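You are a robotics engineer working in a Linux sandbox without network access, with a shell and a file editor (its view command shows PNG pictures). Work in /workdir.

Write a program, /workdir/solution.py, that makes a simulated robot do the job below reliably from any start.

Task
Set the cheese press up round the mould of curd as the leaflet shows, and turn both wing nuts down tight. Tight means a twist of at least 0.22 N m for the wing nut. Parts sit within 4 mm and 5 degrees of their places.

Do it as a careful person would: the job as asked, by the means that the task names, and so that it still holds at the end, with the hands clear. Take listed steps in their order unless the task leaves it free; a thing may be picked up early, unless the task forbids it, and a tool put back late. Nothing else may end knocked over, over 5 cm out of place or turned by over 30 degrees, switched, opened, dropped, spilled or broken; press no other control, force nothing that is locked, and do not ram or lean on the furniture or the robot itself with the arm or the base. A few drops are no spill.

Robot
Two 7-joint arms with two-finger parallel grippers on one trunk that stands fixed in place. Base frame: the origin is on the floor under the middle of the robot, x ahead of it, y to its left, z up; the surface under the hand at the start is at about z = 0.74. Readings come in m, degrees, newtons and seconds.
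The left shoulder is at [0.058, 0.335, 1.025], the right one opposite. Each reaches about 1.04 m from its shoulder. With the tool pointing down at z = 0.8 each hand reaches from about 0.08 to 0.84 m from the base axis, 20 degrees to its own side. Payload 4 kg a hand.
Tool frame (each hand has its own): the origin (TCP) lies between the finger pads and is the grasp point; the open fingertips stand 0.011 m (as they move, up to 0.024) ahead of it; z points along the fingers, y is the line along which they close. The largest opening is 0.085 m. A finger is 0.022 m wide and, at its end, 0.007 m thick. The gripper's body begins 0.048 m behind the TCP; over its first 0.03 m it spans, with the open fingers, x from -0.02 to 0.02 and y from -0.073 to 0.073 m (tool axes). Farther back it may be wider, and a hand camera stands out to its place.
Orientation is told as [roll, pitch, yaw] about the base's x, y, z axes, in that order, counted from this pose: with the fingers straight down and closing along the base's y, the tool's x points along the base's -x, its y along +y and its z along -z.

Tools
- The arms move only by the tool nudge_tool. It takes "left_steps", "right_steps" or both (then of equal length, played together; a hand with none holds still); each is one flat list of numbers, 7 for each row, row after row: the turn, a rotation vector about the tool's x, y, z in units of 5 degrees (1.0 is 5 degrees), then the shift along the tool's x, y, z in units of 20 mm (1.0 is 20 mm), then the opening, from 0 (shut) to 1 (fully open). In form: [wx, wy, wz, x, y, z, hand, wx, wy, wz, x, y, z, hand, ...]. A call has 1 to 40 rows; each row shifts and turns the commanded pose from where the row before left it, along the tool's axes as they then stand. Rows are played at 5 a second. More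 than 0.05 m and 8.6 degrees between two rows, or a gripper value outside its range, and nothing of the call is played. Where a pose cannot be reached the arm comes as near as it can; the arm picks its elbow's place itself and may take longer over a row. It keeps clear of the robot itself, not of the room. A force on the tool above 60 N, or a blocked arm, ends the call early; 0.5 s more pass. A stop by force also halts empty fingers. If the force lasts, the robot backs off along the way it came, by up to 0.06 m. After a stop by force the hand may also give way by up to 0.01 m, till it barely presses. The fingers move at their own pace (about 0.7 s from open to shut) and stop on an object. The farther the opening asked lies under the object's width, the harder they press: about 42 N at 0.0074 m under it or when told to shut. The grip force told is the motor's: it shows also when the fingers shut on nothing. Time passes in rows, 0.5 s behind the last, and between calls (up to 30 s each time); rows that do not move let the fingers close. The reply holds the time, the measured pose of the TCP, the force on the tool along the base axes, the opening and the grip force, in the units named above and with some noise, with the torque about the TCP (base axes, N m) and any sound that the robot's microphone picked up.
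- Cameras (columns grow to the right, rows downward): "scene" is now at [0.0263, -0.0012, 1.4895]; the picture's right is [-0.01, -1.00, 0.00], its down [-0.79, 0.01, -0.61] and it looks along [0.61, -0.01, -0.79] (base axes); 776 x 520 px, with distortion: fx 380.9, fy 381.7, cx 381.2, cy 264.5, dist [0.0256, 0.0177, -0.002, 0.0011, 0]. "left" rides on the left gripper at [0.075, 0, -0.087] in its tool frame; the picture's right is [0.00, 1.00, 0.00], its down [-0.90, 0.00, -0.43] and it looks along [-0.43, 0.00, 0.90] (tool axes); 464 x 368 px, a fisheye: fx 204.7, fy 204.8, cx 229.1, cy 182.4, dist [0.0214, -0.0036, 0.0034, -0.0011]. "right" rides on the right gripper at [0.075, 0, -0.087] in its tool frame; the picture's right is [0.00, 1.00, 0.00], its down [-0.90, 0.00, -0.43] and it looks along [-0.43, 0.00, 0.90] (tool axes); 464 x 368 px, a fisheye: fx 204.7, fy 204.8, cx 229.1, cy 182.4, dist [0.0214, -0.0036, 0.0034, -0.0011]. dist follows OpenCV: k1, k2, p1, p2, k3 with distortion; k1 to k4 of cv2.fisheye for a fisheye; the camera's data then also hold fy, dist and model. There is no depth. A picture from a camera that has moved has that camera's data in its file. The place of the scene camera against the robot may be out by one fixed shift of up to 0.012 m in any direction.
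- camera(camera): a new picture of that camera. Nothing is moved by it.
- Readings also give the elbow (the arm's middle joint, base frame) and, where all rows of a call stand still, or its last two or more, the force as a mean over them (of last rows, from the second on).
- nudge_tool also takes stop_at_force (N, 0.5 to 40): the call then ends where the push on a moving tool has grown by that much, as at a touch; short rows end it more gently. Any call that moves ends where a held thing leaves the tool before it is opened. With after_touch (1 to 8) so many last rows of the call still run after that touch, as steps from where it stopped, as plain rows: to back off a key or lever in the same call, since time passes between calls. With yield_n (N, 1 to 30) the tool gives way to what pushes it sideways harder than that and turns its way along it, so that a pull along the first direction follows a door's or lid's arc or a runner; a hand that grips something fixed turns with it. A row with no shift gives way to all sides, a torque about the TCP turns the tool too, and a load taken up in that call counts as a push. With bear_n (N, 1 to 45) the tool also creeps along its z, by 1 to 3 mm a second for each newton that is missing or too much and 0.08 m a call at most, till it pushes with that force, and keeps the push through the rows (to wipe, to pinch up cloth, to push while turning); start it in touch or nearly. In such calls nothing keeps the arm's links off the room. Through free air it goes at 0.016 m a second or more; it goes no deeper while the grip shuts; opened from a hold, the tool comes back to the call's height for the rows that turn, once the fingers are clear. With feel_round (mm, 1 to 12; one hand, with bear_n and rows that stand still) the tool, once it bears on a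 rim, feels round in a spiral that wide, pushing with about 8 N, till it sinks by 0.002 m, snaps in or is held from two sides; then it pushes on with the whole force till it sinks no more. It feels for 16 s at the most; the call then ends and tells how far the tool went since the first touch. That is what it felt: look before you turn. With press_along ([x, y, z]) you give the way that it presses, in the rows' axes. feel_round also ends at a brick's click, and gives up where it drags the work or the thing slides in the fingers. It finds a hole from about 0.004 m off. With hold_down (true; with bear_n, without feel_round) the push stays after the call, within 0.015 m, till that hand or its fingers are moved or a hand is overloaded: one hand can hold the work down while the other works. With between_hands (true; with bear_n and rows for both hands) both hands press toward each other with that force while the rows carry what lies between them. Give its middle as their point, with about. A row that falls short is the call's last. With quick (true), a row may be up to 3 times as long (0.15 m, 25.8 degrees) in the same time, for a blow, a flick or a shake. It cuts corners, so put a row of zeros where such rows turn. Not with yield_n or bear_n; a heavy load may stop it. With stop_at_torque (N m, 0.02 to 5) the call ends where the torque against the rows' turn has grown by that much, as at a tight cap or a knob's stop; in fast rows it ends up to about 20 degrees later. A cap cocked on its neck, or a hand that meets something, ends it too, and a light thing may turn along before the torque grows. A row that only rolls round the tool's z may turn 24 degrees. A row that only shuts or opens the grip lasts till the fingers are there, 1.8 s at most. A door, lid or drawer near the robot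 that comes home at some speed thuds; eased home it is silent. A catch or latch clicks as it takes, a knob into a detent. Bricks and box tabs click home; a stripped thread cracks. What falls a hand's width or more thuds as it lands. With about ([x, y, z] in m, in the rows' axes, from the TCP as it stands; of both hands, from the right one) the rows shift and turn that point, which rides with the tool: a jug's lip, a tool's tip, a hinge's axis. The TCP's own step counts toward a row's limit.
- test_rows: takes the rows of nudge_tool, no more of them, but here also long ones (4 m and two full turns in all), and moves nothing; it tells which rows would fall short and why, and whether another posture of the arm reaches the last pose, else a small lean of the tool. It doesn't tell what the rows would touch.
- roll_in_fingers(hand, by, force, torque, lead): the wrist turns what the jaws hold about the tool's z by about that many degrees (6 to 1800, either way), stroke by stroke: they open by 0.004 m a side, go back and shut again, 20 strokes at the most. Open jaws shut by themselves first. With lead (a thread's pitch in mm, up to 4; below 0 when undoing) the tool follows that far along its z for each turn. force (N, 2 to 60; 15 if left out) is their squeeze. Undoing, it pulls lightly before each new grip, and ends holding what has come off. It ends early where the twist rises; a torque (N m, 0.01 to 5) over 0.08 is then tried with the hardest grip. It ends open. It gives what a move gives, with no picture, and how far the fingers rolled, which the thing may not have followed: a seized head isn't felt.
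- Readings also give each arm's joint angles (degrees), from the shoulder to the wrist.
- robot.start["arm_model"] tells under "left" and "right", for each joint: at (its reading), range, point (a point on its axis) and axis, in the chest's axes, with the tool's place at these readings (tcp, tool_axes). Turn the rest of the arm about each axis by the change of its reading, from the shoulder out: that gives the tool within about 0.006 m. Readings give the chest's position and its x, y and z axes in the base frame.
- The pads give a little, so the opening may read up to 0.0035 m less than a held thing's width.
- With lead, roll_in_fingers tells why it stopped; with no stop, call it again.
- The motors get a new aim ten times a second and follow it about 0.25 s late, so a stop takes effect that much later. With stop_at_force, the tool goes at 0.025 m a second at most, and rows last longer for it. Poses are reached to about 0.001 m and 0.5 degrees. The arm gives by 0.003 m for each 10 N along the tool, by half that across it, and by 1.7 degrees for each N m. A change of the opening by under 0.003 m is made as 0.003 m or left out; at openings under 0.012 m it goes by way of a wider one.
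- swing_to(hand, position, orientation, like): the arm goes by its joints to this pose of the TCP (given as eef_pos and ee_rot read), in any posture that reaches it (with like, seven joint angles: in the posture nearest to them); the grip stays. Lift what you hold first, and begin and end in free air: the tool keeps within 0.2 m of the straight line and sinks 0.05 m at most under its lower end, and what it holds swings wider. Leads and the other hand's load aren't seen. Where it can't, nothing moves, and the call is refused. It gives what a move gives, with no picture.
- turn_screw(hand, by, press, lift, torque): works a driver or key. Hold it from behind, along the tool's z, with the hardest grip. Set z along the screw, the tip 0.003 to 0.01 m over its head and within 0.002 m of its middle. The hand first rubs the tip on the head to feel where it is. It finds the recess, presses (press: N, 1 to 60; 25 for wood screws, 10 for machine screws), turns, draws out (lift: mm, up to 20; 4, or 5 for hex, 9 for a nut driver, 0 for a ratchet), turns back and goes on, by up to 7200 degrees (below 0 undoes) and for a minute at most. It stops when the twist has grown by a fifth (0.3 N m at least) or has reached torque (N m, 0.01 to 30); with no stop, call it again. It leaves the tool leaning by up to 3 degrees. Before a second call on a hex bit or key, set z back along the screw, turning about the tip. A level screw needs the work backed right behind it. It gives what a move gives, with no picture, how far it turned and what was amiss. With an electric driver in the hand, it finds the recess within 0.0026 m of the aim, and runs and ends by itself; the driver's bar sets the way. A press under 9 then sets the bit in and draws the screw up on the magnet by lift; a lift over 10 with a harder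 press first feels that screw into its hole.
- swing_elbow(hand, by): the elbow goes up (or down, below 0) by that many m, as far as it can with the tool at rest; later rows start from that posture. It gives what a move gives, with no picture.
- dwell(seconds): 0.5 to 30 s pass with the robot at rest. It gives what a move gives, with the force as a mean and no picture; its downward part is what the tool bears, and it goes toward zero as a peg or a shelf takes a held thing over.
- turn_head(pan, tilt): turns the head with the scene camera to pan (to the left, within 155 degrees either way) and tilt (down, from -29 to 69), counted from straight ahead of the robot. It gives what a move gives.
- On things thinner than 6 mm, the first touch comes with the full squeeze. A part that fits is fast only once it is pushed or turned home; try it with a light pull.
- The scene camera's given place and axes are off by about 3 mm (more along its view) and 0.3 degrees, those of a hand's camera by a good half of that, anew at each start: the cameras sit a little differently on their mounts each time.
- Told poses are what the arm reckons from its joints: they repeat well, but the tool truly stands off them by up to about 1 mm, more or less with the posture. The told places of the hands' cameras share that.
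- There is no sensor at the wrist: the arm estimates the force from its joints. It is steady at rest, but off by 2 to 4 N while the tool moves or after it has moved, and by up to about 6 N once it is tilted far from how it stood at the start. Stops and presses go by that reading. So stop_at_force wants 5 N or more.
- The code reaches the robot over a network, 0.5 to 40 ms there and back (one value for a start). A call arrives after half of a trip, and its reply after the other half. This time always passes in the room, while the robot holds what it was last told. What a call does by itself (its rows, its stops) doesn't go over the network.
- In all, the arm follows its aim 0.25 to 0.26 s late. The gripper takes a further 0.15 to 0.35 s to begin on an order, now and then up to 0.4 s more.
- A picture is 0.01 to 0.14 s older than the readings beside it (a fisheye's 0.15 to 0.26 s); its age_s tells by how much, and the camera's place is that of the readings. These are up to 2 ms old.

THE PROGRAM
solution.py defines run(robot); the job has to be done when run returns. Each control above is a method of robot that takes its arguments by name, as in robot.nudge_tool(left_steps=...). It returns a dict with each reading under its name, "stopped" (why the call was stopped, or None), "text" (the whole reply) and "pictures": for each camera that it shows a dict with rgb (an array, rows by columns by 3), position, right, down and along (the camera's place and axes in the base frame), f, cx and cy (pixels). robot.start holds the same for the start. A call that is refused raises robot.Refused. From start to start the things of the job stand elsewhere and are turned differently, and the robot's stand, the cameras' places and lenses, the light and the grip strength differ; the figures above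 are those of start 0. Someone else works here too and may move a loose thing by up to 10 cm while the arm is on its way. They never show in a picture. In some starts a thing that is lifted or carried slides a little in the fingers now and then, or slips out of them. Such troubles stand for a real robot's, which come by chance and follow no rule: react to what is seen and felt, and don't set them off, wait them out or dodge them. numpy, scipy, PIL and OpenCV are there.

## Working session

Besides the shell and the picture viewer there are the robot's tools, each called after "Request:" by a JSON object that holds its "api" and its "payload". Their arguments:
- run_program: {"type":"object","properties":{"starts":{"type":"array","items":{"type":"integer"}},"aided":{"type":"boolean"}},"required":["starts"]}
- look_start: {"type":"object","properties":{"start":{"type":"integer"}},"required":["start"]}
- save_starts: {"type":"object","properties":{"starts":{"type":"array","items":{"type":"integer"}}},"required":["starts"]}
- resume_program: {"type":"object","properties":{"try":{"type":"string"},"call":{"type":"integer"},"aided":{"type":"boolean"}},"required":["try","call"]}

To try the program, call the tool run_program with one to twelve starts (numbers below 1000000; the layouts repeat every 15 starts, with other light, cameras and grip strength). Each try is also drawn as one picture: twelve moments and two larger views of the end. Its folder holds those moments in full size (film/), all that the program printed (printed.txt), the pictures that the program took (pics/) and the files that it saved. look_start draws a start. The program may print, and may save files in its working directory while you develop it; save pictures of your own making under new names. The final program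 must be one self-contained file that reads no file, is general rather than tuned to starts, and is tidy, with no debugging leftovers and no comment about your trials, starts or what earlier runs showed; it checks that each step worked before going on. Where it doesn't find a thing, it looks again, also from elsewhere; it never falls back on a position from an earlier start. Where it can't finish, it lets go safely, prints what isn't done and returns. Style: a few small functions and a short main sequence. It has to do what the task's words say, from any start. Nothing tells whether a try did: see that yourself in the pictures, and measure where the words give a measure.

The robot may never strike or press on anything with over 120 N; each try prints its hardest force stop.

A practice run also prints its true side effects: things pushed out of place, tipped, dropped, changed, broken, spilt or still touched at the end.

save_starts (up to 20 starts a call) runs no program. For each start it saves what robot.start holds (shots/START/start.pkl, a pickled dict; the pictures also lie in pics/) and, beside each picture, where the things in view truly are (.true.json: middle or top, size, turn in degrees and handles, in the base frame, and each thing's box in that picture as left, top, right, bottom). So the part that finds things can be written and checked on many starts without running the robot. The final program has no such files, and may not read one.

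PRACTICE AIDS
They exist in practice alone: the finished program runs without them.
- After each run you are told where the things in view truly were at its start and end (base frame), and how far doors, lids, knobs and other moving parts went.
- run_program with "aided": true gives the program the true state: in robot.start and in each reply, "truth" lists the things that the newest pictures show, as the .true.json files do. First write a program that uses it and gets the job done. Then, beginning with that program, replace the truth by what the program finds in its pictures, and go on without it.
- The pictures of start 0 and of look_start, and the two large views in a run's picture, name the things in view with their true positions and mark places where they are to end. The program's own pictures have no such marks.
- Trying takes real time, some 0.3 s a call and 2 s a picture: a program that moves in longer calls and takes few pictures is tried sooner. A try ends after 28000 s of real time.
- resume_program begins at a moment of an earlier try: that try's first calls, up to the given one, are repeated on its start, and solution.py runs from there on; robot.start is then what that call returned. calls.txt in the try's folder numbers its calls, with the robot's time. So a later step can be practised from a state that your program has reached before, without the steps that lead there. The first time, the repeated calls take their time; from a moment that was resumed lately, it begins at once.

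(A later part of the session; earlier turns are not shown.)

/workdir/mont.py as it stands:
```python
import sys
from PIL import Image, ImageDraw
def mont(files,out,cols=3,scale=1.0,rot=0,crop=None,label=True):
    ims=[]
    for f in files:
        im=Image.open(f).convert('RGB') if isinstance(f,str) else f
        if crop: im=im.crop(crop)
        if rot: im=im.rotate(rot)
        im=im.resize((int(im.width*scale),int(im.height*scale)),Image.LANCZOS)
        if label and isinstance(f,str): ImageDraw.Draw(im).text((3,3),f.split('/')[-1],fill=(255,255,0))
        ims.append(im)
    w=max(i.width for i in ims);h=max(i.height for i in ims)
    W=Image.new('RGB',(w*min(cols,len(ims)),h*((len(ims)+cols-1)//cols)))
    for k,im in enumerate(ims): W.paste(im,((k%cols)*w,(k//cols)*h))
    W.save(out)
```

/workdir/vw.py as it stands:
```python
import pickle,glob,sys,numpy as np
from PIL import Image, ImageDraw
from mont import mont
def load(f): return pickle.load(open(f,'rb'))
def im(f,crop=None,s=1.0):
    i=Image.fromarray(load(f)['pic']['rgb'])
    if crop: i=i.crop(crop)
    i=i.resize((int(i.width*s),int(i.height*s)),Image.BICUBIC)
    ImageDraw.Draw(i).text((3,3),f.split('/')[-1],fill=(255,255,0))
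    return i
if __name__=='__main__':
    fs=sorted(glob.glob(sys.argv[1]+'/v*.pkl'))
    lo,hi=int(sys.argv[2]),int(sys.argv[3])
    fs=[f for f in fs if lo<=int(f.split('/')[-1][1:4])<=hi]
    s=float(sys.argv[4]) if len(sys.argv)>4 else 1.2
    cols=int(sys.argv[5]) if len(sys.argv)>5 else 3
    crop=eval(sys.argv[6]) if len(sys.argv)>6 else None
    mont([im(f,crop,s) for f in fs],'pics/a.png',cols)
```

```bash
cd /workdir; D=$(ls -d runs/* | tail -1); echo $D; cut -c1-150 $D/printed.txt | head -32; python3 vw.py $D 1 16 1.5 4 "(92,90,372,330)"
```

```text
runs/008_start0
  swing left 0 [ 3. 20. -1. 90.  0. 70. -4.] off 2
  swing left 0.1 [ 19.  20.  24.  99. -15.  49.  20.] off 1
  swing left 0.1 [ 10.  22.  20. 107. -40.  31.  56.] off 3
  swing left 0.1 [ -1.  30.  17. 109. -88.  35. 114.] off 2
  swing left 0.1 [ -19.   44.    1.  102. -101.   46.  140.] off 1
at left t 20.8 p [0.7192 0.3339 0.7613] err [ 0.1  0.2 -0.7] rerr [-0.1 -0.1 -0.1] F [-1.   0.1  1.4] M [0.31 0.17 0.06] w 0.0605 0.1 j [ -18.7   62.9
shut left t 22.5 p [0.7194 0.3341 0.7623] err [0.3 0.4 0.3] rerr [-0.1 -0.1 -0.1] F [-0.8 -0.2  0.4] M [0.24 0.09 0.07] w 0.042 41.5 j [ -18.7   62.8 
([0.733, 0.323, 0.898], -125.0, 90, [0.889, 0.906])
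  swing left 0.0 [   2.   35.   19.  110. -110.   32.  127.] off 2
  swing left 0.0 [ 21.  33.  32. 108. -77.  19.  72.] off 3
  swing left 0.0 [ 34.  37.  47.  98. -38.  33.  14.] off 2
  swing left 0.0 [ 30.  39.  45.  87. -25.  51. -14.] off 2
  swing left 0.0 [ 10.  40.  28.  76. -25.  74. -45.] off 1
  swing left 0.0 [-20.  34.   1.  92. -34.  64. -62.] off 1
([0.55, 0.328, 0.902], 10.0, 1, [0.891, 0.913])
down left t 41.9 p [0.548  0.3433 0.7678] err [0.3 0.2 0.3] rerr [-0.1  0.1 -0.2] F [-1.6  0.3  1.2] M [ 0.01 -0.09  0.14] w 0.042 41.6 j [-21.5  49.5
([0.55, 0.328, 0.751], 10.0, 1, [0.74, 0.762])
([0.55, 0.328, 0.751], 9.0, 0, [0.74, 0.762])
  swing left 0.0 [ -1.  42.  14.  82. -21.  70. -33.] off 1
  swing left 0.0 [  8.  37.  15.  91. -11.  57.   1.] off 1
  swing left 0.0 [  5.  31.  16. 104. -25.  41.  62.] off 2
  swing left 0.0 [-17.  37.  -1.  96. -30.  54. 116.] off 1
  swing left 0.0 [-0. 35. -0. 92.  0. 52. 80.] off 1
hub left t 66.8 p [0.5498 0.3282 0.7668] err [-0.2  0.2 -0.1] rerr [-0.1 -0.  -0.2] F [-0.2 -0.6 -0.6] M [0.15 0.01 0.01] w 0.0167 41.2 j [ 13.8  45.9
  swing left 0.1 [  29.   43.   15.   48.  -10.   90. -138.] off 2
([0.609, 0.089, 0.952], 119.0, 0, [0.941, 0.963])
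over left t 78.2 p [0.6112 0.087  0.9677] err [-0.1  0.1  0.1] rerr [-0.1  0.  -0.1] F [-2.  -1.3 -0.9] M [ 0.17 -0.12 -0.02] w 0.0167 41.4 j [  29.4 
([0.61, 0.088, 0.952], 120.0, 0, [0.941, 0.963])
touch left t 81.3 p [0.6113 0.0872 0.9562] err [0.  0.3 0.6] rerr [-0.1  0.  -0. ] F [-1.5  0.3  1.6] M [ 0.13 -0.14 -0.01] w 0.0167 41.4 j [  29.5   
([0.61, 0.088, 0.941], 120.0, 0, [0.93, 0.952])
pressed left t 82.0 p [0.6113 0.0872 0.9562] err [0.  0.3 1.6] rerr [-0.2 -0.1 -0. ] F [-1.4  0.1  2.7] M [ 0.14 -0.16  0.  ] w 0.0167 41.9 j [  29.5 
turn left t 83.0 p [0.6107 0.0869 0.9562] err [-0.6  0.   1.7] rerr [0.1 0.  0.3] F [-1.   0.   2.5] M [0.19 0.05 0.07] w 0.0167 41.5 j [  19.3   44.9
```

View /workdir/pics/a.png

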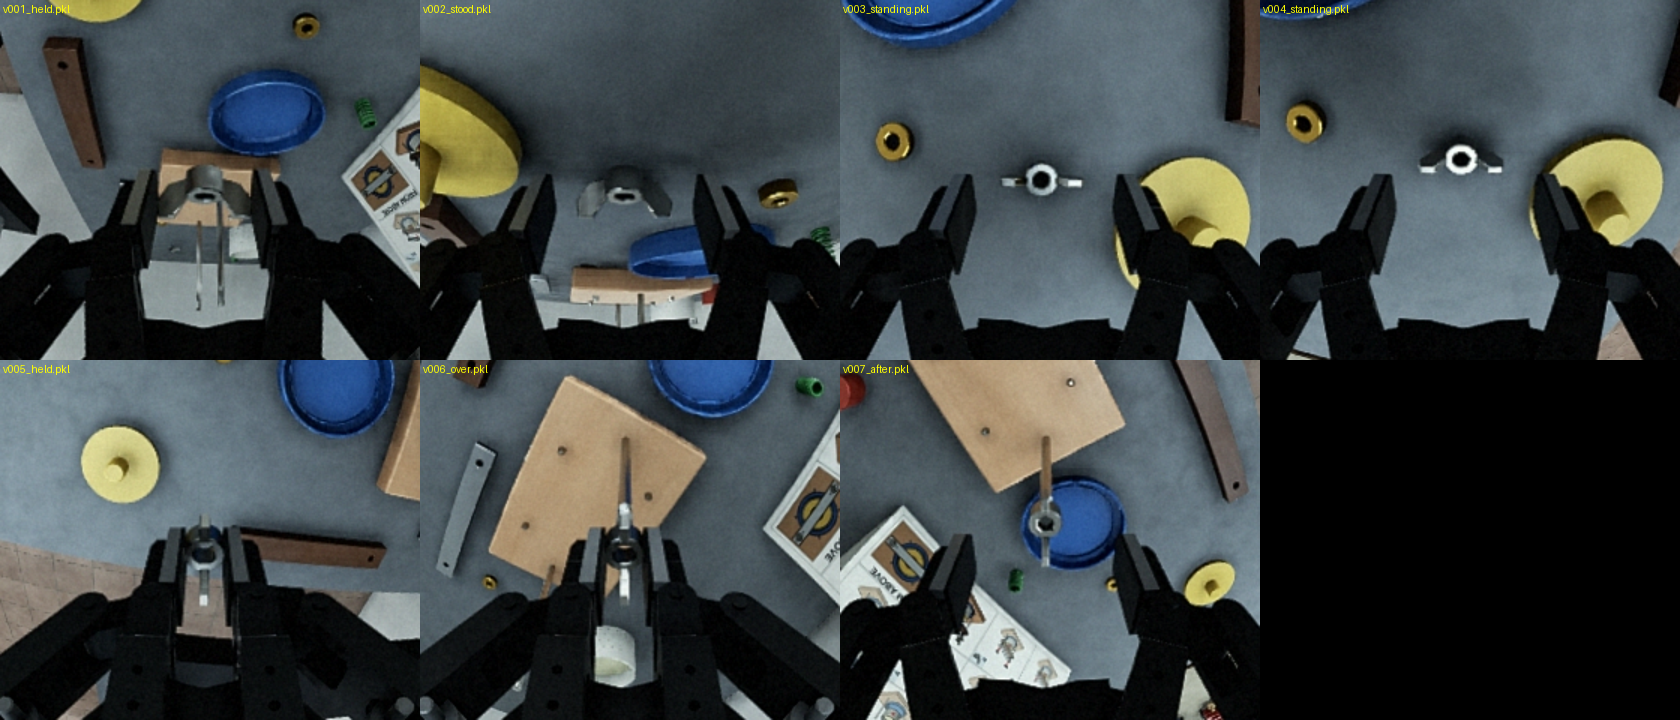

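```bash
cd /workdir; ls; cat lib2.py
```

```text
cam.py
g2.py
geo.py
lib0.py
lib1.py
lib2.py
mont.py
pics
runs
shots
solution.py
start0
vw.py
import numpy as np, pickle, time, json
from scipy.spatial.transform import Rotation as Rot
np.set_printoptions(precision=4, suppress=True, linewidth=160)
R0 = np.diag([-1.0, 1.0, -1.0])
UP = np.array([0,0,1.0])
CAM=np.array([0.075,0,-0.087])
L1,L2,L3=0.4208,0.3144,0.3095
def rpy(r, p, y): return Rot.from_euler('xyz', [r, p, y], degrees=True).as_matrix() @ R0
def att(a, t): return rpy(0, t, a+180)
def rot(ax,d): return Rot.from_euler(ax,d,degrees=True).as_matrix()
def hd(a): return np.array([np.cos(np.radians(a)),np.sin(np.radians(a)),0])
def unit(v): return v/np.linalg.norm(v)
def tip(w): return 0.011-0.044+np.sqrt(0.0575**2-(w/2-0.0055)**2)
def zyz(M):
    return np.degrees([np.arctan2(M[1,2],M[0,2]),np.arccos(np.clip(M[2,2],-1,1)),np.arctan2(M[2,1],-M[2,0])])
def ik(sg,p,R,swivel):
    S=np.array([0.058,0.335*sg,1.025]); W=p-L3*R[:,2]; d=np.linalg.norm(W-S)
    if not 0.25<d<0.7345: return None
    u=(W-S)/d; up=unit(UP-u*u[2]); side=np.cross(up,u)
    k=(d*d+L1*L1-L2*L2)/(2*d); s=np.radians(swivel)
    E=S+k*u+np.sqrt(L1*L1-k*k)*(np.cos(s)*up+np.sin(s)*side*sg)
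    z1=(E-S)/L1; z2=(W-E)/L2; y=unit(np.cross(z1,z2))
    A=np.column_stack([np.cross(y,z1),y,z1]); B=np.column_stack([np.cross(y,z2),y,z2])
    a=zyz(A); b=zyz(B.T@R@np.diag([-1,-1,1]))
    return np.array([-sg*a[0],a[1],sg*a[2],np.degrees(np.arccos(z1@z2)),sg*b[0],b[1],sg*b[2]]),E,W
def posture(sg,p,R):
    best=None
    for sw in range(-50,51,10):
        r=ik(sg,p,R,sw)
        if r is None: return 1e3,None
        j,E,W=r
        over=lambda v: max(0,v)
        c=(sw/30)**2+(over(35-j[5])/10)**2+(over(j[5]-100)/6)**2+(over(abs(j[6])-140)/12)**2+(over(abs(j[4])-100)/15)**2+(over(15-j[1])/8)**2+(over(j[3]-125)/6)**2+(over(35-j[3])/8)**2+(over(E[1]*sg-0.42)/0.03)**2+(over(abs(j[0])-80)/20)**2
        if best is None or c<best[0]: best=(c,j)
    return best
def fk(sg,j):
    S=np.array([0.058,0.335*sg,1.025])
    A=Rot.from_euler('ZYZ',[-sg*j[0],j[1],sg*j[2]],degrees=True).as_matrix()
    B=A@rot('y',j[3]); C=B@Rot.from_euler('ZYZ',[sg*j[4],j[5],sg*j[6]+180],degrees=True).as_matrix()
    return S+L1*A[:,2]+L2*B[:,2]+L3*C[:,2],C
def wrap(a): return (a+180)%360-180
def angles(sg,p,R):
    az=np.degrees(np.arctan2(p[1]-0.335*sg,p[0]-0.058))
    a=az+wrap(np.degrees(np.arctan2(R[0,1],-R[1,1]))-az)
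    return a,np.degrees(np.arctan2(R[:,2]@hd(a),-R[2,2]))
def between(sg,p,R,jm):
    best=None
    for sw in range(-60,61,10):
        r=ik(sg,p,R,sw)
        if r is None: return None
        for f1 in (0,1):
            for f2 in (0,1):
                j=r[0].copy()
                if f1: j[:3]=wrap(j[0]+180),-j[1],wrap(j[2]+180)
                if f2: j[4:]=wrap(j[4]+180),-j[5],wrap(j[6]+180)
                c=np.sum((j-jm)**2)+1e5*(abs(j[5])>115)+1e5*(abs(j).max()>173)
                if best is None or c<best[0]: best=(c,j)
    return best[1]
def route(sg,q0,j0,q1,j1,depth=3):
    qm=(q0+q1)/2; jm=(j0+j1)/2
    p,R=fk(sg,jm); Rm=att(*qm[3:]); off=p-(fk(sg,j0)[0]+fk(sg,j1)[0])/2
    if depth and (np.linalg.norm(off)>0.05 or off[2]<-0.015 or R[2]@Rm[2]<np.cos(np.radians(6))):
        j=between(sg,qm[:3],Rm,jm)
        if j is not None: return route(sg,q0,j0,qm,j,depth-1)+route(sg,qm,j,q1,j1,depth-1)
    return [(q1,j1)]
class Arm:
    def __init__(s, robot, side):
        s.robot, s.side = robot, side
        s.sg = 1 if side=='left' else -1
        s.read(robot.start); s.hand = min(1.0, s.width/0.085); s.cp,s.cR=s.p,s.R
    def read(s, r):
        s.r = r
        s.p = np.array(r[s.side+'_eef_pos']); s.R = rpy(*r[s.side+'_ee_rot'])
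        s.width = r[s.side+'_grip_width']; s.force=np.array(r[s.side+'_force']); s.moment=np.array(r[s.side+'_moment'])
        s.j=np.array(r[s.side+'_joint angles'])
        if r['stopped']: s.cp,s.cR=s.p,s.R; print('   stopped', r['stopped'][:110])
        return r
    def rows(s, way, step=0.04, turn=8.0):
        p, R, out = s.cp, s.cR, []
        for q, Q in way:
            q = np.array(q, float); Q = R if Q is None else Q
            w = Rot.from_matrix(R.T @ Q).as_rotvec()
            n = max(1, int(np.ceil(max(np.linalg.norm(q-p)/step, np.degrees(np.linalg.norm(w))/turn))))
            d = (q-p)/n
            for i in range(n):
                out.append(list(np.degrees(w)/n/5) + list(R.T @ d/0.02) + [s.hand])
                R = R @ Rot.from_rotvec(w/n).as_matrix()
            p = q
        s.cp,s.cR=p,R
        return out
    def play(s, rows, **kw):
        for i in range(0, len(rows), 40):
            r = s.robot.nudge_tool(**{s.side+'_steps': [float(v) for row in rows[i:i+40] for v in row]}, **kw)
            s.read(r)
            if r['stopped']: break
        return r
    def go(s, p, R=None, step=0.04, turn=8.0, **kw):
        return s.play(s.rows([(p,R)],step,turn), **kw)
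    def by(s,d,**kw): return s.go(s.cp+np.array(d),**kw)
    def swing(s,p,R):
        p=np.array(p,float); c,j=posture(s.sg,p,R)
        for q,jj in route(s.sg,np.r_[s.cp,angles(s.sg,s.cp,s.cR)],s.j,np.r_[p,angles(s.sg,p,R)],j):
            r=s.swing1(q[:3],att(*q[3:]),jj,c)
        return r
    def swing1(s,p,R,j,c):
        t0=s.r['time_s']; j0=s.j
        e=Rot.from_matrix(R@R0).as_euler('xyz',degrees=True)
        try:
            s.cp,s.cR=p,R
            r=s.read(s.robot.swing_to(hand=s.side,position=p.tolist(),orientation=e.tolist(),like=j.tolist()))
            print('  swing',s.side,round(c,1),np.round(s.j),'off',round(abs(s.j-j).max()))
            return r
        except s.robot.Refused as x:
            s.cp,s.cR=s.p,s.R
            print('REFUSED',x,np.round(j),j0); raise
    def grip(s, w):
        s.hand = w/0.085
        return s.play([[0]*6+[s.hand]])
    def shot(s,tag=''):
        r=s.robot.camera(camera=s.side); keep(tag,s,r); return r
    def say(s,tag=''):
        print(tag,s.side,'t',s.r['time_s'],'p',s.p,'err',np.round((s.p-s.cp)*1000,1),'rerr',np.round(Rot.from_matrix(s.R@s.cR.T).as_rotvec(degrees=True),1),'F',s.force,'M',s.moment,'w',s.width,s.r[s.side+'_grip_force'],'j',s.j)
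N=[0]
def keep(tag,arm,r):
    for c,p in r['pictures'].items():
        N[0]+=1
        pickle.dump(dict(pic=p,tag=tag,p=arm.p,R=arm.R,w=arm.width,side=arm.side,cam=c,truth=r.get('truth')),open(f'v{N[0]:03d}_{tag}.pkl','wb'))
def truths(*rs):
    T={}
    for r in rs:
        for t in r.get('truth',[]):
            L=T.setdefault(t['name'],[])
            if not any(np.linalg.norm(np.array(t['centre'])-u['centre'])<0.005 for u in L): L.append(t)
    return T
def best_a(A,c,t):
    return min(range(-180,180,10),key=lambda a: posture(A.sg,np.array(c),att(a,t))[0]+abs(a+20*A.sg)*0.002)
def view(A,c,h,a,t,tag):
    R=att(a,t); c=np.array(c,float)
    along=R@np.array([-0.43,0,0.903])
    q=c-along*h-R@CAM
    A.swing(q+[0,0,max(0,0.96-q[2])],R); A.go(q); r=A.shot(tag); A.say(tag); A.go(q+[0,0,max(0,0.96-q[2])]); return r
def near(A,name,c):
    L=[t for t in A.r['truth'] if t['name']==name]
    return min(L,key=lambda t:np.linalg.norm(np.array(t['centre'])-c)) if L else None
def brief(t): return t and (t['centre'],t['yaw'],t['tilt'],t['foot_top_z'])
def trim(A,p):
    for k in range(3):
        e=p-A.p
        if np.linalg.norm(e[:2])<0.0003: break
        A.by(e*0.8)
```

```bash
cd /workdir; cat cam.py geo.py vw.py mont.py; diff <(cat lib2.py) solution.py; ls runs runs/*; cat runs/008*/printed.txt | cut -c1-400
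```

```text
import numpy as np, cv2
class Cam:
    def __init__(s,p):
        s.rgb=p['rgb']; s.o=np.array(p['position'],float)
        M=np.array([p['right'],p['down'],p['along']],float); u,_,v=np.linalg.svd(M); s.M=u@v
        s.f=np.array([p['f'],p['fy']]); s.c=np.array([p['cx'],p['cy']]); s.k=np.array(p['dist']); s.fish=p['model']=='fisheye'
    def proj(s,P):
        q=(np.asarray(P,float)-s.o)@s.M.T
        if s.fish:
            r=np.hypot(q[...,0],q[...,1])+1e-12; th=np.arctan2(r,q[...,2]); t2=th*th
            d=th*(1+t2*(s.k[0]+t2*(s.k[1]+t2*(s.k[2]+t2*s.k[3]))))
            return q[...,:2]*(d/r)[...,None]*s.f+s.c
        x=q[...,0]/q[...,2]; y=q[...,1]/q[...,2]; r2=x*x+y*y; k1,k2,p1,p2,k3=s.k
        g=1+r2*(k1+r2*(k2+r2*k3))
        return np.stack([x*g+2*p1*x*y+p2*(r2+2*x*x),y*g+p1*(r2+2*y*y)+2*p2*x*y],-1)*s.f+s.c
    def ray(s,uv):
        uv=np.asarray(uv,float); K=np.array([[s.f[0],0,s.c[0]],[0,s.f[1],s.c[1]],[0,0,1]])
        n=(cv2.fisheye.undistortPoints if s.fish else cv2.undistortPoints)(uv.reshape(-1,1,2),K,s.k).reshape(uv.shape)
        d=np.concatenate([n,np.ones(n.shape[:-1]+(1,))],-1)@s.M
        return d/np.linalg.norm(d,axis=-1,keepdims=True)
    def hit(s,uv,z):
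        d=s.ray(uv); return s.o+d*((z-s.o[2])/d[...,2])[...,None]
    def ortho(s,c,z,half,res):
        g=np.arange(-half,half,res)+res/2
        P=np.stack(np.broadcast_arrays(c[0]-g[:,None],c[1]-g[None,:],z),-1)
        uv=s.proj(P).astype(np.float32)
        return cv2.remap(s.rgb,uv[...,0],uv[...,1],cv2.INTER_CUBIC)
from cam import *; import pickle
from scipy.optimize import least_squares
from scipy.ndimage import map_coordinates
from mont import *
np.set_printoptions(precision=2,suppress=True,linewidth=170)
def L(f): return Cam(pickle.load(open(f,'rb'))['pic'])
def samp(C,P):
    uv=C.proj(P); return np.stack([map_coordinates(C.rgb[...,k].astype(float),[uv[...,1],uv[...,0]],order=1) for k in range(3)],-1)
def circ(C,c,r,z,rng=0.004,free=True):
    th=np.linspace(0,2*np.pi,72,endpoint=False); N=np.stack([np.cos(th),np.sin(th),0*th],-1); x=np.array([c[0],c[1],r])
    for g in (rng,rng/2,0.0012):
        s=np.linspace(-g,g,41)
        P=np.array([x[0],x[1],z])+N[:,None]*(x[2]+s)[None,:,None]
        e=np.linalg.norm(samp(C,P+N[:,None]*0.0004)-samp(C,P-N[:,None]*0.0004),axis=-1)
        Q=P[np.arange(72),e.argmax(1)]
        x=least_squares(lambda x:(np.hypot(Q[:,0]-x[0],Q[:,1]-x[1])-x[2])*1000,x,loss='cauchy',f_scale=0.3,x_scale=0.001).x
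    return x*1000
def big(C,c,z,half,res,step=0.005):
    im=Image.fromarray(C.ortho(c,z,half,res)); d=ImageDraw.Draw(im); n=im.width
    for k in range(-int(half/step),int(half/step)+1):
        p=n/2+k*step/res; l=12 if k%2==0 else 6
        for e in (0,n/2,n): d.line([(p,e-l),(p,e+l)],fill=(255,0,0)); d.line([(e-l,p),(e+l,p)],fill=(255,0,0))
    return im
if __name__=='__main__':
    a='runs/004_start0/';b='runs/005_start0/';c='runs/006_start1/'
    print('dish',circ(L(a+'v009_dish.pkl'),[.64,.205],.0645,.76),circ(L(a+'v008_dish.pkl'),[.64,.205],.0645,.76))
    print('disc',[circ(L(b+f),[.461,.346],.044,z) for f in ('v001_disc.pkl','v002_discside.pkl') for z in (.745,.748)])
    print('knob',[circ(L(b+f),[.461,.346],.010,.771) for f in ('v001_disc.pkl',)])
    print('spring',circ(L(b+'v004_spring.pkl'),[.747,.24],.0093,.772,.002),circ(L(b+'v004_spring.pkl'),[.747,.24],.006,.772,.002))
    print('collar',circ(L(b+'v006_collar.pkl'),[.636,.324],.011,.749,.003),circ(L(b+'v006_collar.pkl'),[.636,.324],.005,.749,.003))
    print('mould',circ(L(c+'v001_mould.pkl'),[.536,-.422],.0485,.80),[circ(L(c+'v001_mould.pkl'),[.536,-.422],.045,z) for z in (.77,.775,.78)])
    print('block',circ(L(c+'v003_block.pkl'),[.475,.107],.021,.776))
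    for f in ('v001_base.pkl','v005_board.pkl'):
      print('pins',[circ(L(a+f),[.61+sx*.05,sy*.05],.003,.777,.003) for sx in(-1,1) for sy in (-1,1)])
    print('rod',circ(L(a+'v002_rodL.pkl'),[.61,.09],.004,.936,.003),circ(L(a+'v004_rodR.pkl'),[.61,-.09],.004,.936,.003))
    for s in (-1,1): print('whole',circ(L(c+'v007_bar.pkl'),[.417+s*.09*np.cos(np.radians(101)),.268+s*.09*np.sin(np.radians(101))],.005,.758,.004))
    print('mhole',circ(L(c+'v005_bar.pkl'),[.576+.09*np.cos(np.radians(31)),-.25+.09*np.sin(np.radians(31))],.005,.75,.004))
    mont([big(L(a+'v009_dish.pkl'),[.64,.205],.745,.07,.00025),big(L(c+'v001_mould.pkl'),[.536,-.422],.80,.07,.00025),big(L(a+'v005_board.pkl'),[.61,0],.77,.14,.0005,.01),big(L(b+'v008_nut.pkl'),[.733,.324],.7485,.028,.0001),big(L(b+'v010_nut.pkl'),[.586,-.413],.7485,.028,.0001),big(L(a+'v010_dishside.pkl'),[.64,.205],.76,.07,.00025)],'pics/a.png',3)
import pickle,glob,sys,numpy as np
from PIL import Image, ImageDraw
from mont import mont
def load(f): return pickle.load(open(f,'rb'))
def im(f,crop=None,s=1.0):
    i=Image.fromarray(load(f)['pic']['rgb'])
    if crop: i=i.crop(crop)
    i=i.resize((int(i.width*s),int(i.height*s)),Image.BICUBIC)
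    ImageDraw.Draw(i).text((3,3),f.split('/')[-1],fill=(255,255,0))
    return i
if __name__=='__main__':
    fs=sorted(glob.glob(sys.argv[1]+'/v*.pkl'))
    lo,hi=int(sys.argv[2]),int(sys.argv[3])
    fs=[f for f in fs if lo<=int(f.split('/')[-1][1:4])<=hi]
    s=float(sys.argv[4]) if len(sys.argv)>4 else 1.2
    cols=int(sys.argv[5]) if len(sys.argv)>5 else 3
    crop=eval(sys.argv[6]) if len(sys.argv)>6 else None
    mont([im(f,crop,s) for f in fs],'pics/a.png',cols)
import sys
from PIL import Image, ImageDraw
def mont(files,out,cols=3,scale=1.0,rot=0,crop=None,label=True):
    ims=[]
    for f in files:
        im=Image.open(f).convert('RGB') if isinstance(f,str) else f
        if crop: im=im.crop(crop)
        if rot: im=im.rotate(rot)
        im=im.resize((int(im.width*scale),int(im.height*scale)),Image.LANCZOS)
        if label and isinstance(f,str): ImageDraw.Draw(im).text((3,3),f.split('/')[-1],fill=(255,255,0))
        ims.append(im)
    w=max(i.width for i in ims);h=max(i.height for i in ims)
    W=Image.new('RGB',(w*min(cols,len(ims)),h*((len(ims)+cols-1)//cols)))
    for k,im in enumerate(ims): W.paste(im,((k%cols)*w,(k//cols)*h))
    W.save(out)
150a151,181
> def run(robot):
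>     L = Arm(robot,'left'); Rr=Arm(robot,'right')
>     t=near(L,'wing nut',[0.7,0.3,0.75]); c=np.array(t['centre']); n=hd(t['yaw']-90); a=t['yaw']+90
>     L.swing1(np.array([0.5,0.3,1.0]),att(0,0),posture(1,np.array([0.5,0.3,1.0]),att(0,0))[1],0)
>     R=att(a,60); b=np.array([-0.005,0,tip(0.042)-0.0045])
>     g=c+0.004*n; g[2]=0.7487
>     p=g-R@b
>     L.hand=0.06/0.085
>     L.swing(p+[0,0,0.15],R); L.go(p+[0,0,0.03]); L.go(p,step=0.01); L.say('at')
>     L.grip(0); L.say('shut'); L.go(p+[0,0,0.15]); print(brief(near(L,'wing nut',c)))
>     R=att(100,-30); g=np.array([0.55,0.33,0.7555]); p=g-R@b
>     L.swing(p+[0,0,0.15],R); L.shot('held'); print(brief(near(L,'wing nut',g)))
>     L.go(p+[0,0,0.008]); L.go(p-[0,0,0.001],step=0.002,stop_at_force=6); L.say('down'); print(brief(near(L,'wing nut',g)))
>     L.grip(0.06); L.shot('stood'); L.by([0,0,0.1]); t=near(L,'wing nut',g); print(brief(t))
>     c=np.array(t['centre'])
>     for tau in (25,0):
>         R=att(-80,tau); g=np.array([c[0],c[1],0.7425]); p=g-R@np.array([0,0,tip(0.017)])
>         L.swing(p+[0,0,0.1],R); L.go(p+[0,0,0.03]); L.shot('standing')
>         if tau: L.go(p+[0,0,0.1])
>     L.hand=0.035/0.085
>     R=att(10,0); L.go(p+[0,0,0.03],R); L.go(p,step=0.01); L.grip(0); L.say('hub'); L.by([0,0,0.2]); L.shot('held')
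>     rod=np.array([0.61,0.088,0.936]); p=rod+[0,0,0.0025+tip(0.017)]
>     L.swing(p+[0,0,0.06],att(120,0)); L.go(p+[0,0,0.005]); t=near(L,'wing nut',rod); print(brief(t))
>     q=L.p+np.append((rod-t['centre'])[:2],0); L.go(q); trim(L,q); L.say('over'); print(brief(near(L,'wing nut',rod))); L.shot('over')
>     L.by([0,0,-0.012],step=0.001,stop_at_force=6); L.say('touch'); print(brief(near(L,'wing nut',rod)))
>     L.by([0,0,-0.001]); L.say('pressed')
>     for k in range(8):
>         r=L.go(L.cp-[0,0,0.0001],rot('z',-30)@L.cR,turn=15); L.say('turn'); print(brief(near(L,'wing nut',rod)), brief(near(L,'cheese press base',rod)))
>     L.by([0,0,0.003]); L.say('pull');print(brief(near(L,'wing nut',rod)), brief(near(L,'cheese press base',rod)))
>     L.by([0,0,-0.002]);
>     L.grip(0.06); L.by([0,0,0.03]); L.shot('after'); print(brief(near(L,'wing nut',rod)))
runs:
002_start1
003_start6
004_start0
005_start0
006_start1
007_start0
008_start0

runs/002_start1:
pics

runs/003_start6:
calls.txt
film
film.png
pics
printed.txt
solution.py

runs/004_start0:
calls.txt
film
film.png
pics
printed.txt
solution.py
v001_base.pkl
v002_rodL.pkl
v003_rodL.pkl
v004_rodR.pkl
v005_board.pkl
v006_boardside.pkl
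v007_rodside.pkl
v008_dish.pkl
v009_dish.pkl
v010_dishside.pkl
v011_disc.pkl
v012_disc.pkl
v013_discside.pkl

runs/005_start0:
calls.txt
film
film.png
pics
printed.txt
solution.py
v001_disc.pkl
v002_discside.pkl
v003_bar.pkl
v004_spring.pkl
v005_springside.pkl
v006_collar.pkl
v007_collarside.pkl
v008_nut.pkl
v009_nutside.pkl
v010_nut.pkl
v011_nutside.pkl

runs/006_start1:
calls.txt
film
film.png
pics
printed.txt
solution.py
v001_mould.pkl
v002_mouldside.pkl
v003_block.pkl
v004_blockside.pkl
v005_bar.pkl
v006_barside.pkl
v007_bar.pkl
v008_barside.pkl

runs/007_start0:
calls.txt
film
film.png
pics
printed.txt
solution.py
v001_scene.pkl
v002_lying.pkl
v003_held.pkl
v004_held.pkl
v005_stood.pkl
v006_standing.pkl
v007_standing.pkl
v008_held.pkl
v009_over.pkl
v010_after.pkl

runs/008_start0:
calls.txt
film
film.png
pics
printed.txt
solution.py
v001_held.pkl
v002_stood.pkl
v003_standing.pkl
v004_standing.pkl
v005_held.pkl
v006_over.pkl
v007_after.pkl
  swing left 0 [ 3. 20. -1. 90.  0. 70. -4.] off 2
  swing left 0.1 [ 19.  20.  24.  99. -15.  49.  20.] off 1
  swing left 0.1 [ 10.  22.  20. 107. -40.  31.  56.] off 3
  swing left 0.1 [ -1.  30.  17. 109. -88.  35. 114.] off 2
  swing left 0.1 [ -19.   44.    1.  102. -101.   46.  140.] off 1
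at left t 20.8 p [0.7192 0.3339 0.7613] err [ 0.1  0.2 -0.7] rerr [-0.1 -0.1 -0.1] F [-1.   0.1  1.4] M [0.31 0.17 0.06] w 0.0605 0.1 j [ -18.7   62.9    1.8  100.  -115.2   52.8  161.3]
shut left t 22.5 p [0.7194 0.3341 0.7623] err [0.3 0.4 0.3] rerr [-0.1 -0.1 -0.1] F [-0.8 -0.2  0.4] M [0.24 0.09 0.07] w 0.042 41.5 j [ -18.7   62.8    1.8  100.1 -115.2   52.7  161.3]
([0.733, 0.323, 0.898], -125.0, 90, [0.889, 0.906])
  swing left 0.0 [   2.   35.   19.  110. -110.   32.  127.] off 2
  swing left 0.0 [ 21.  33.  32. 108. -77.  19.  72.] off 3
  swing left 0.0 [ 34.  37.  47.  98. -38.  33.  14.] off 2
  swing left 0.0 [ 30.  39.  45.  87. -25.  51. -14.] off 2
  swing left 0.0 [ 10.  40.  28.  76. -25.  74. -45.] off 1
  swing left 0.0 [-20.  34.   1.  92. -34.  64. -62.] off 1
([0.55, 0.328, 0.902], 10.0, 1, [0.891, 0.913])
down left t 41.9 p [0.548  0.3433 0.7678] err [0.3 0.2 0.3] rerr [-0.1  0.1 -0.2] F [-1.6  0.3  1.2] M [ 0.01 -0.09  0.14] w 0.042 41.6 j [-21.5  49.5  -2.4  97.5 -40.   46.4 -48.5]
([0.55, 0.328, 0.751], 10.0, 1, [0.74, 0.762])
([0.55, 0.328, 0.751], 9.0, 0, [0.74, 0.762])
  swing left 0.0 [ -1.  42.  14.  82. -21.  70. -33.] off 1
  swing left 0.0 [  8.  37.  15.  91. -11.  57.   1.] off 1
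  swing left 0.0 [  5.  31.  16. 104. -25.  41.  62.] off 2
  swing left 0.0 [-17.  37.  -1.  96. -30.  54. 116.] off 1
  swing left 0.0 [-0. 35. -0. 92.  0. 52. 80.] off 1
hub left t 66.8 p [0.5498 0.3282 0.7668] err [-0.2  0.2 -0.1] rerr [-0.1 -0.  -0.2] F [-0.2 -0.6 -0.6] M [0.15 0.01 0.01] w 0.0167 41.2 j [ 13.8  45.9  21.9  97.9 -24.4  40.9  10.9]
  swing left 0.1 [  29.   43.   15.   48.  -10.   90. -138.] off 2
([0.609, 0.089, 0.952], 119.0, 0, [0.941, 0.963])
over left t 78.2 p [0.6112 0.087  0.9677] err [-0.1  0.1  0.1] rerr [-0.1  0.  -0.1] F [-2.  -1.3 -0.9] M [ 0.17 -0.12 -0.02] w 0.0167 41.4 j [  29.4   44.    13.4   55.7   -9.6   81.1 -138.1]
([0.61, 0.088, 0.952], 120.0, 0, [0.941, 0.963])
touch left t 81.3 p [0.6113 0.0872 0.9562] err [0.  0.3 0.6] rerr [-0.1  0.  -0. ] F [-1.5  0.3  1.6] M [ 0.13 -0.14 -0.01] w 0.0167 41.4 j [  29.5   44.3   13.4   57.3   -9.6   79.3 -137.9]
([0.61, 0.088, 0.941], 120.0, 0, [0.93, 0.952])
pressed left t 82.0 p [0.6113 0.0872 0.9562] err [0.  0.3 1.6] rerr [-0.2 -0.1 -0. ] F [-1.4  0.1  2.7] M [ 0.14 -0.16  0.  ] w 0.0167 41.9 j [  29.5   44.3   13.4   57.3   -9.7   79.3 -137.9]
turn left t 83.0 p [0.6107 0.0869 0.9562] err [-0.6  0.   1.7] rerr [0.1 0.  0.3] F [-1.   0.   2.5] M [0.19 0.05 0.07] w 0.0167 41.5 j [  19.3   44.9  -10.3   56.5    7.4   79.2 -118.3]
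([0.61, 0.088, 0.941], 90.0, 0, [0.93, 0.952]) ([0.61, 0.0, 0.838], -90.0, 0, [0.74, 0.936])
turn left t 83.9 p [0.61   0.0871 0.956 ] err [-1.3  0.2  1.6] rerr [0.1 0.  0.1] F [-2.  -1.   1.2] M [0.24 0.15 0.02] w 0.0167 41.9 j [ 10.3  48.1 -33.2  56.1  24.5  81.8 -97.7]
([0.61, 0.088, 0.94], 60.0, 0, [0.929, 0.951]) ([0.61, 0.0, 0.838], -90.0, 0, [0.74, 0.936])
turn left t 84.9 p [0.61   0.0876 0.9558] err [-1.3  0.7  1.5] rerr [ 0.2  0.1 -0. ] F [-3.9  2.3  3.5] M [ 0.01 -0.21  0.04] w 0.0167 42.1 j [  3.6  53.9 -55.1  55.7  41.7  87.3 -76.3]
([0.61, 0.089, 0.94], 30.0, 0, [0.929, 0.951]) ([0.61, 0.001, 0.838], -90.0, 0, [0.74, 0.936])
turn left t 86.0 p [0.611  0.0885 0.9556] err [-0.3  1.6  1.4] rerr [0.3 0.1 0.2] F [-5.2  3.8  2.7] M [ 0.09 -0.43  0.01] w 0.0167 41.6 j [  2.1  56.4 -61.9  55.4  47.4  89.8 -48.8]
([0.611, 0.089, 0.94], 0.0, 0, [0.929, 0.951]) ([0.611, 0.001, 0.838], -90.0, 0, [0.74, 0.936])
turn left t 87.0 p [0.6115 0.0893 0.9553] err [0.2 2.4 1.2] rerr [ 0.2 -0.   0.2] F [-3.2  1.5  1.4] M [ 0.47 -0.35  0.09] w 0.0167 41.6 j [  0.7  58.9 -69.   55.5  53.3  92.4 -21.3]
([0.612, 0.089, 0.94], -30.0, 0, [0.929, 0.951]) ([0.611, 0.001, 0.838], -91.0, 0, [0.74, 0.936])
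turn left t 88.0 p [0.612  0.0897 0.9552] err [0.7 2.8 1.2] rerr [ 0.2 -0.1  0.2] F [-2.5  3.7  1.3] M [ 0.23 -0.17  0.01] w 0.0167 42.2 j [ -0.1  61.4 -75.4  55.5  58.8  95.2   6.7]
([0.612, 0.089, 0.94], -60.0, 0, [0.929, 0.951]) ([0.611, 0.001, 0.838], -91.0, 0, [0.74, 0.936])
turn left t 89.1 p [0.6123 0.0898 0.9552] err [1.  2.9 1.3] rerr [ 0.2 -0.1  0.5] F [-0.7  2.4  1.4] M [ 0.39 -0.31  0.02] w 0.0167 42.1 j [ -0.5  63.4 -80.1  55.5  62.8  97.4  35.1]
([0.612, 0.089, 0.94], -90.0, 0, [0.929, 0.951]) ([0.611, 0.001, 0.838], -91.0, 0, [0.74, 0.936])
turn left t 90.1 p [0.6127 0.0897 0.9551] err [1.4 2.8 1.3] rerr [ 0.1 -0.2  0.4] F [-0.9  4.5  0.4] M [ 0.09 -0.21  0.01] w 0.0167 41.7 j [ -0.7  66.  -86.2  55.5  68.1 100.4  63.7]
([0.612, 0.089, 0.94], -120.0, 0, [0.929, 0.951]) ([0.611, 0.001, 0.838], -91.0, 0, [0.74, 0.936])
pull left t 90.8 p [0.6127 0.0891 0.9555] err [ 1.4  2.2 -1.3] rerr [ 0.2 -0.1  0.4] F [-0.4  3.4 -3.7] M [ 0.16 -0.22  0.06] w 0.0167 41.6 j [ -0.6  65.9 -86.1  55.3  68.1 100.5  63.7]
([0.612, 0.089, 0.94], -120.0, 0, [0.929, 0.951]) ([0.611, 0.001, 0.838], -91.0, 0, [0.74, 0.936])
([0.612, 0.089, 0.94], -120.0, 0, [0.929, 0.951])
```

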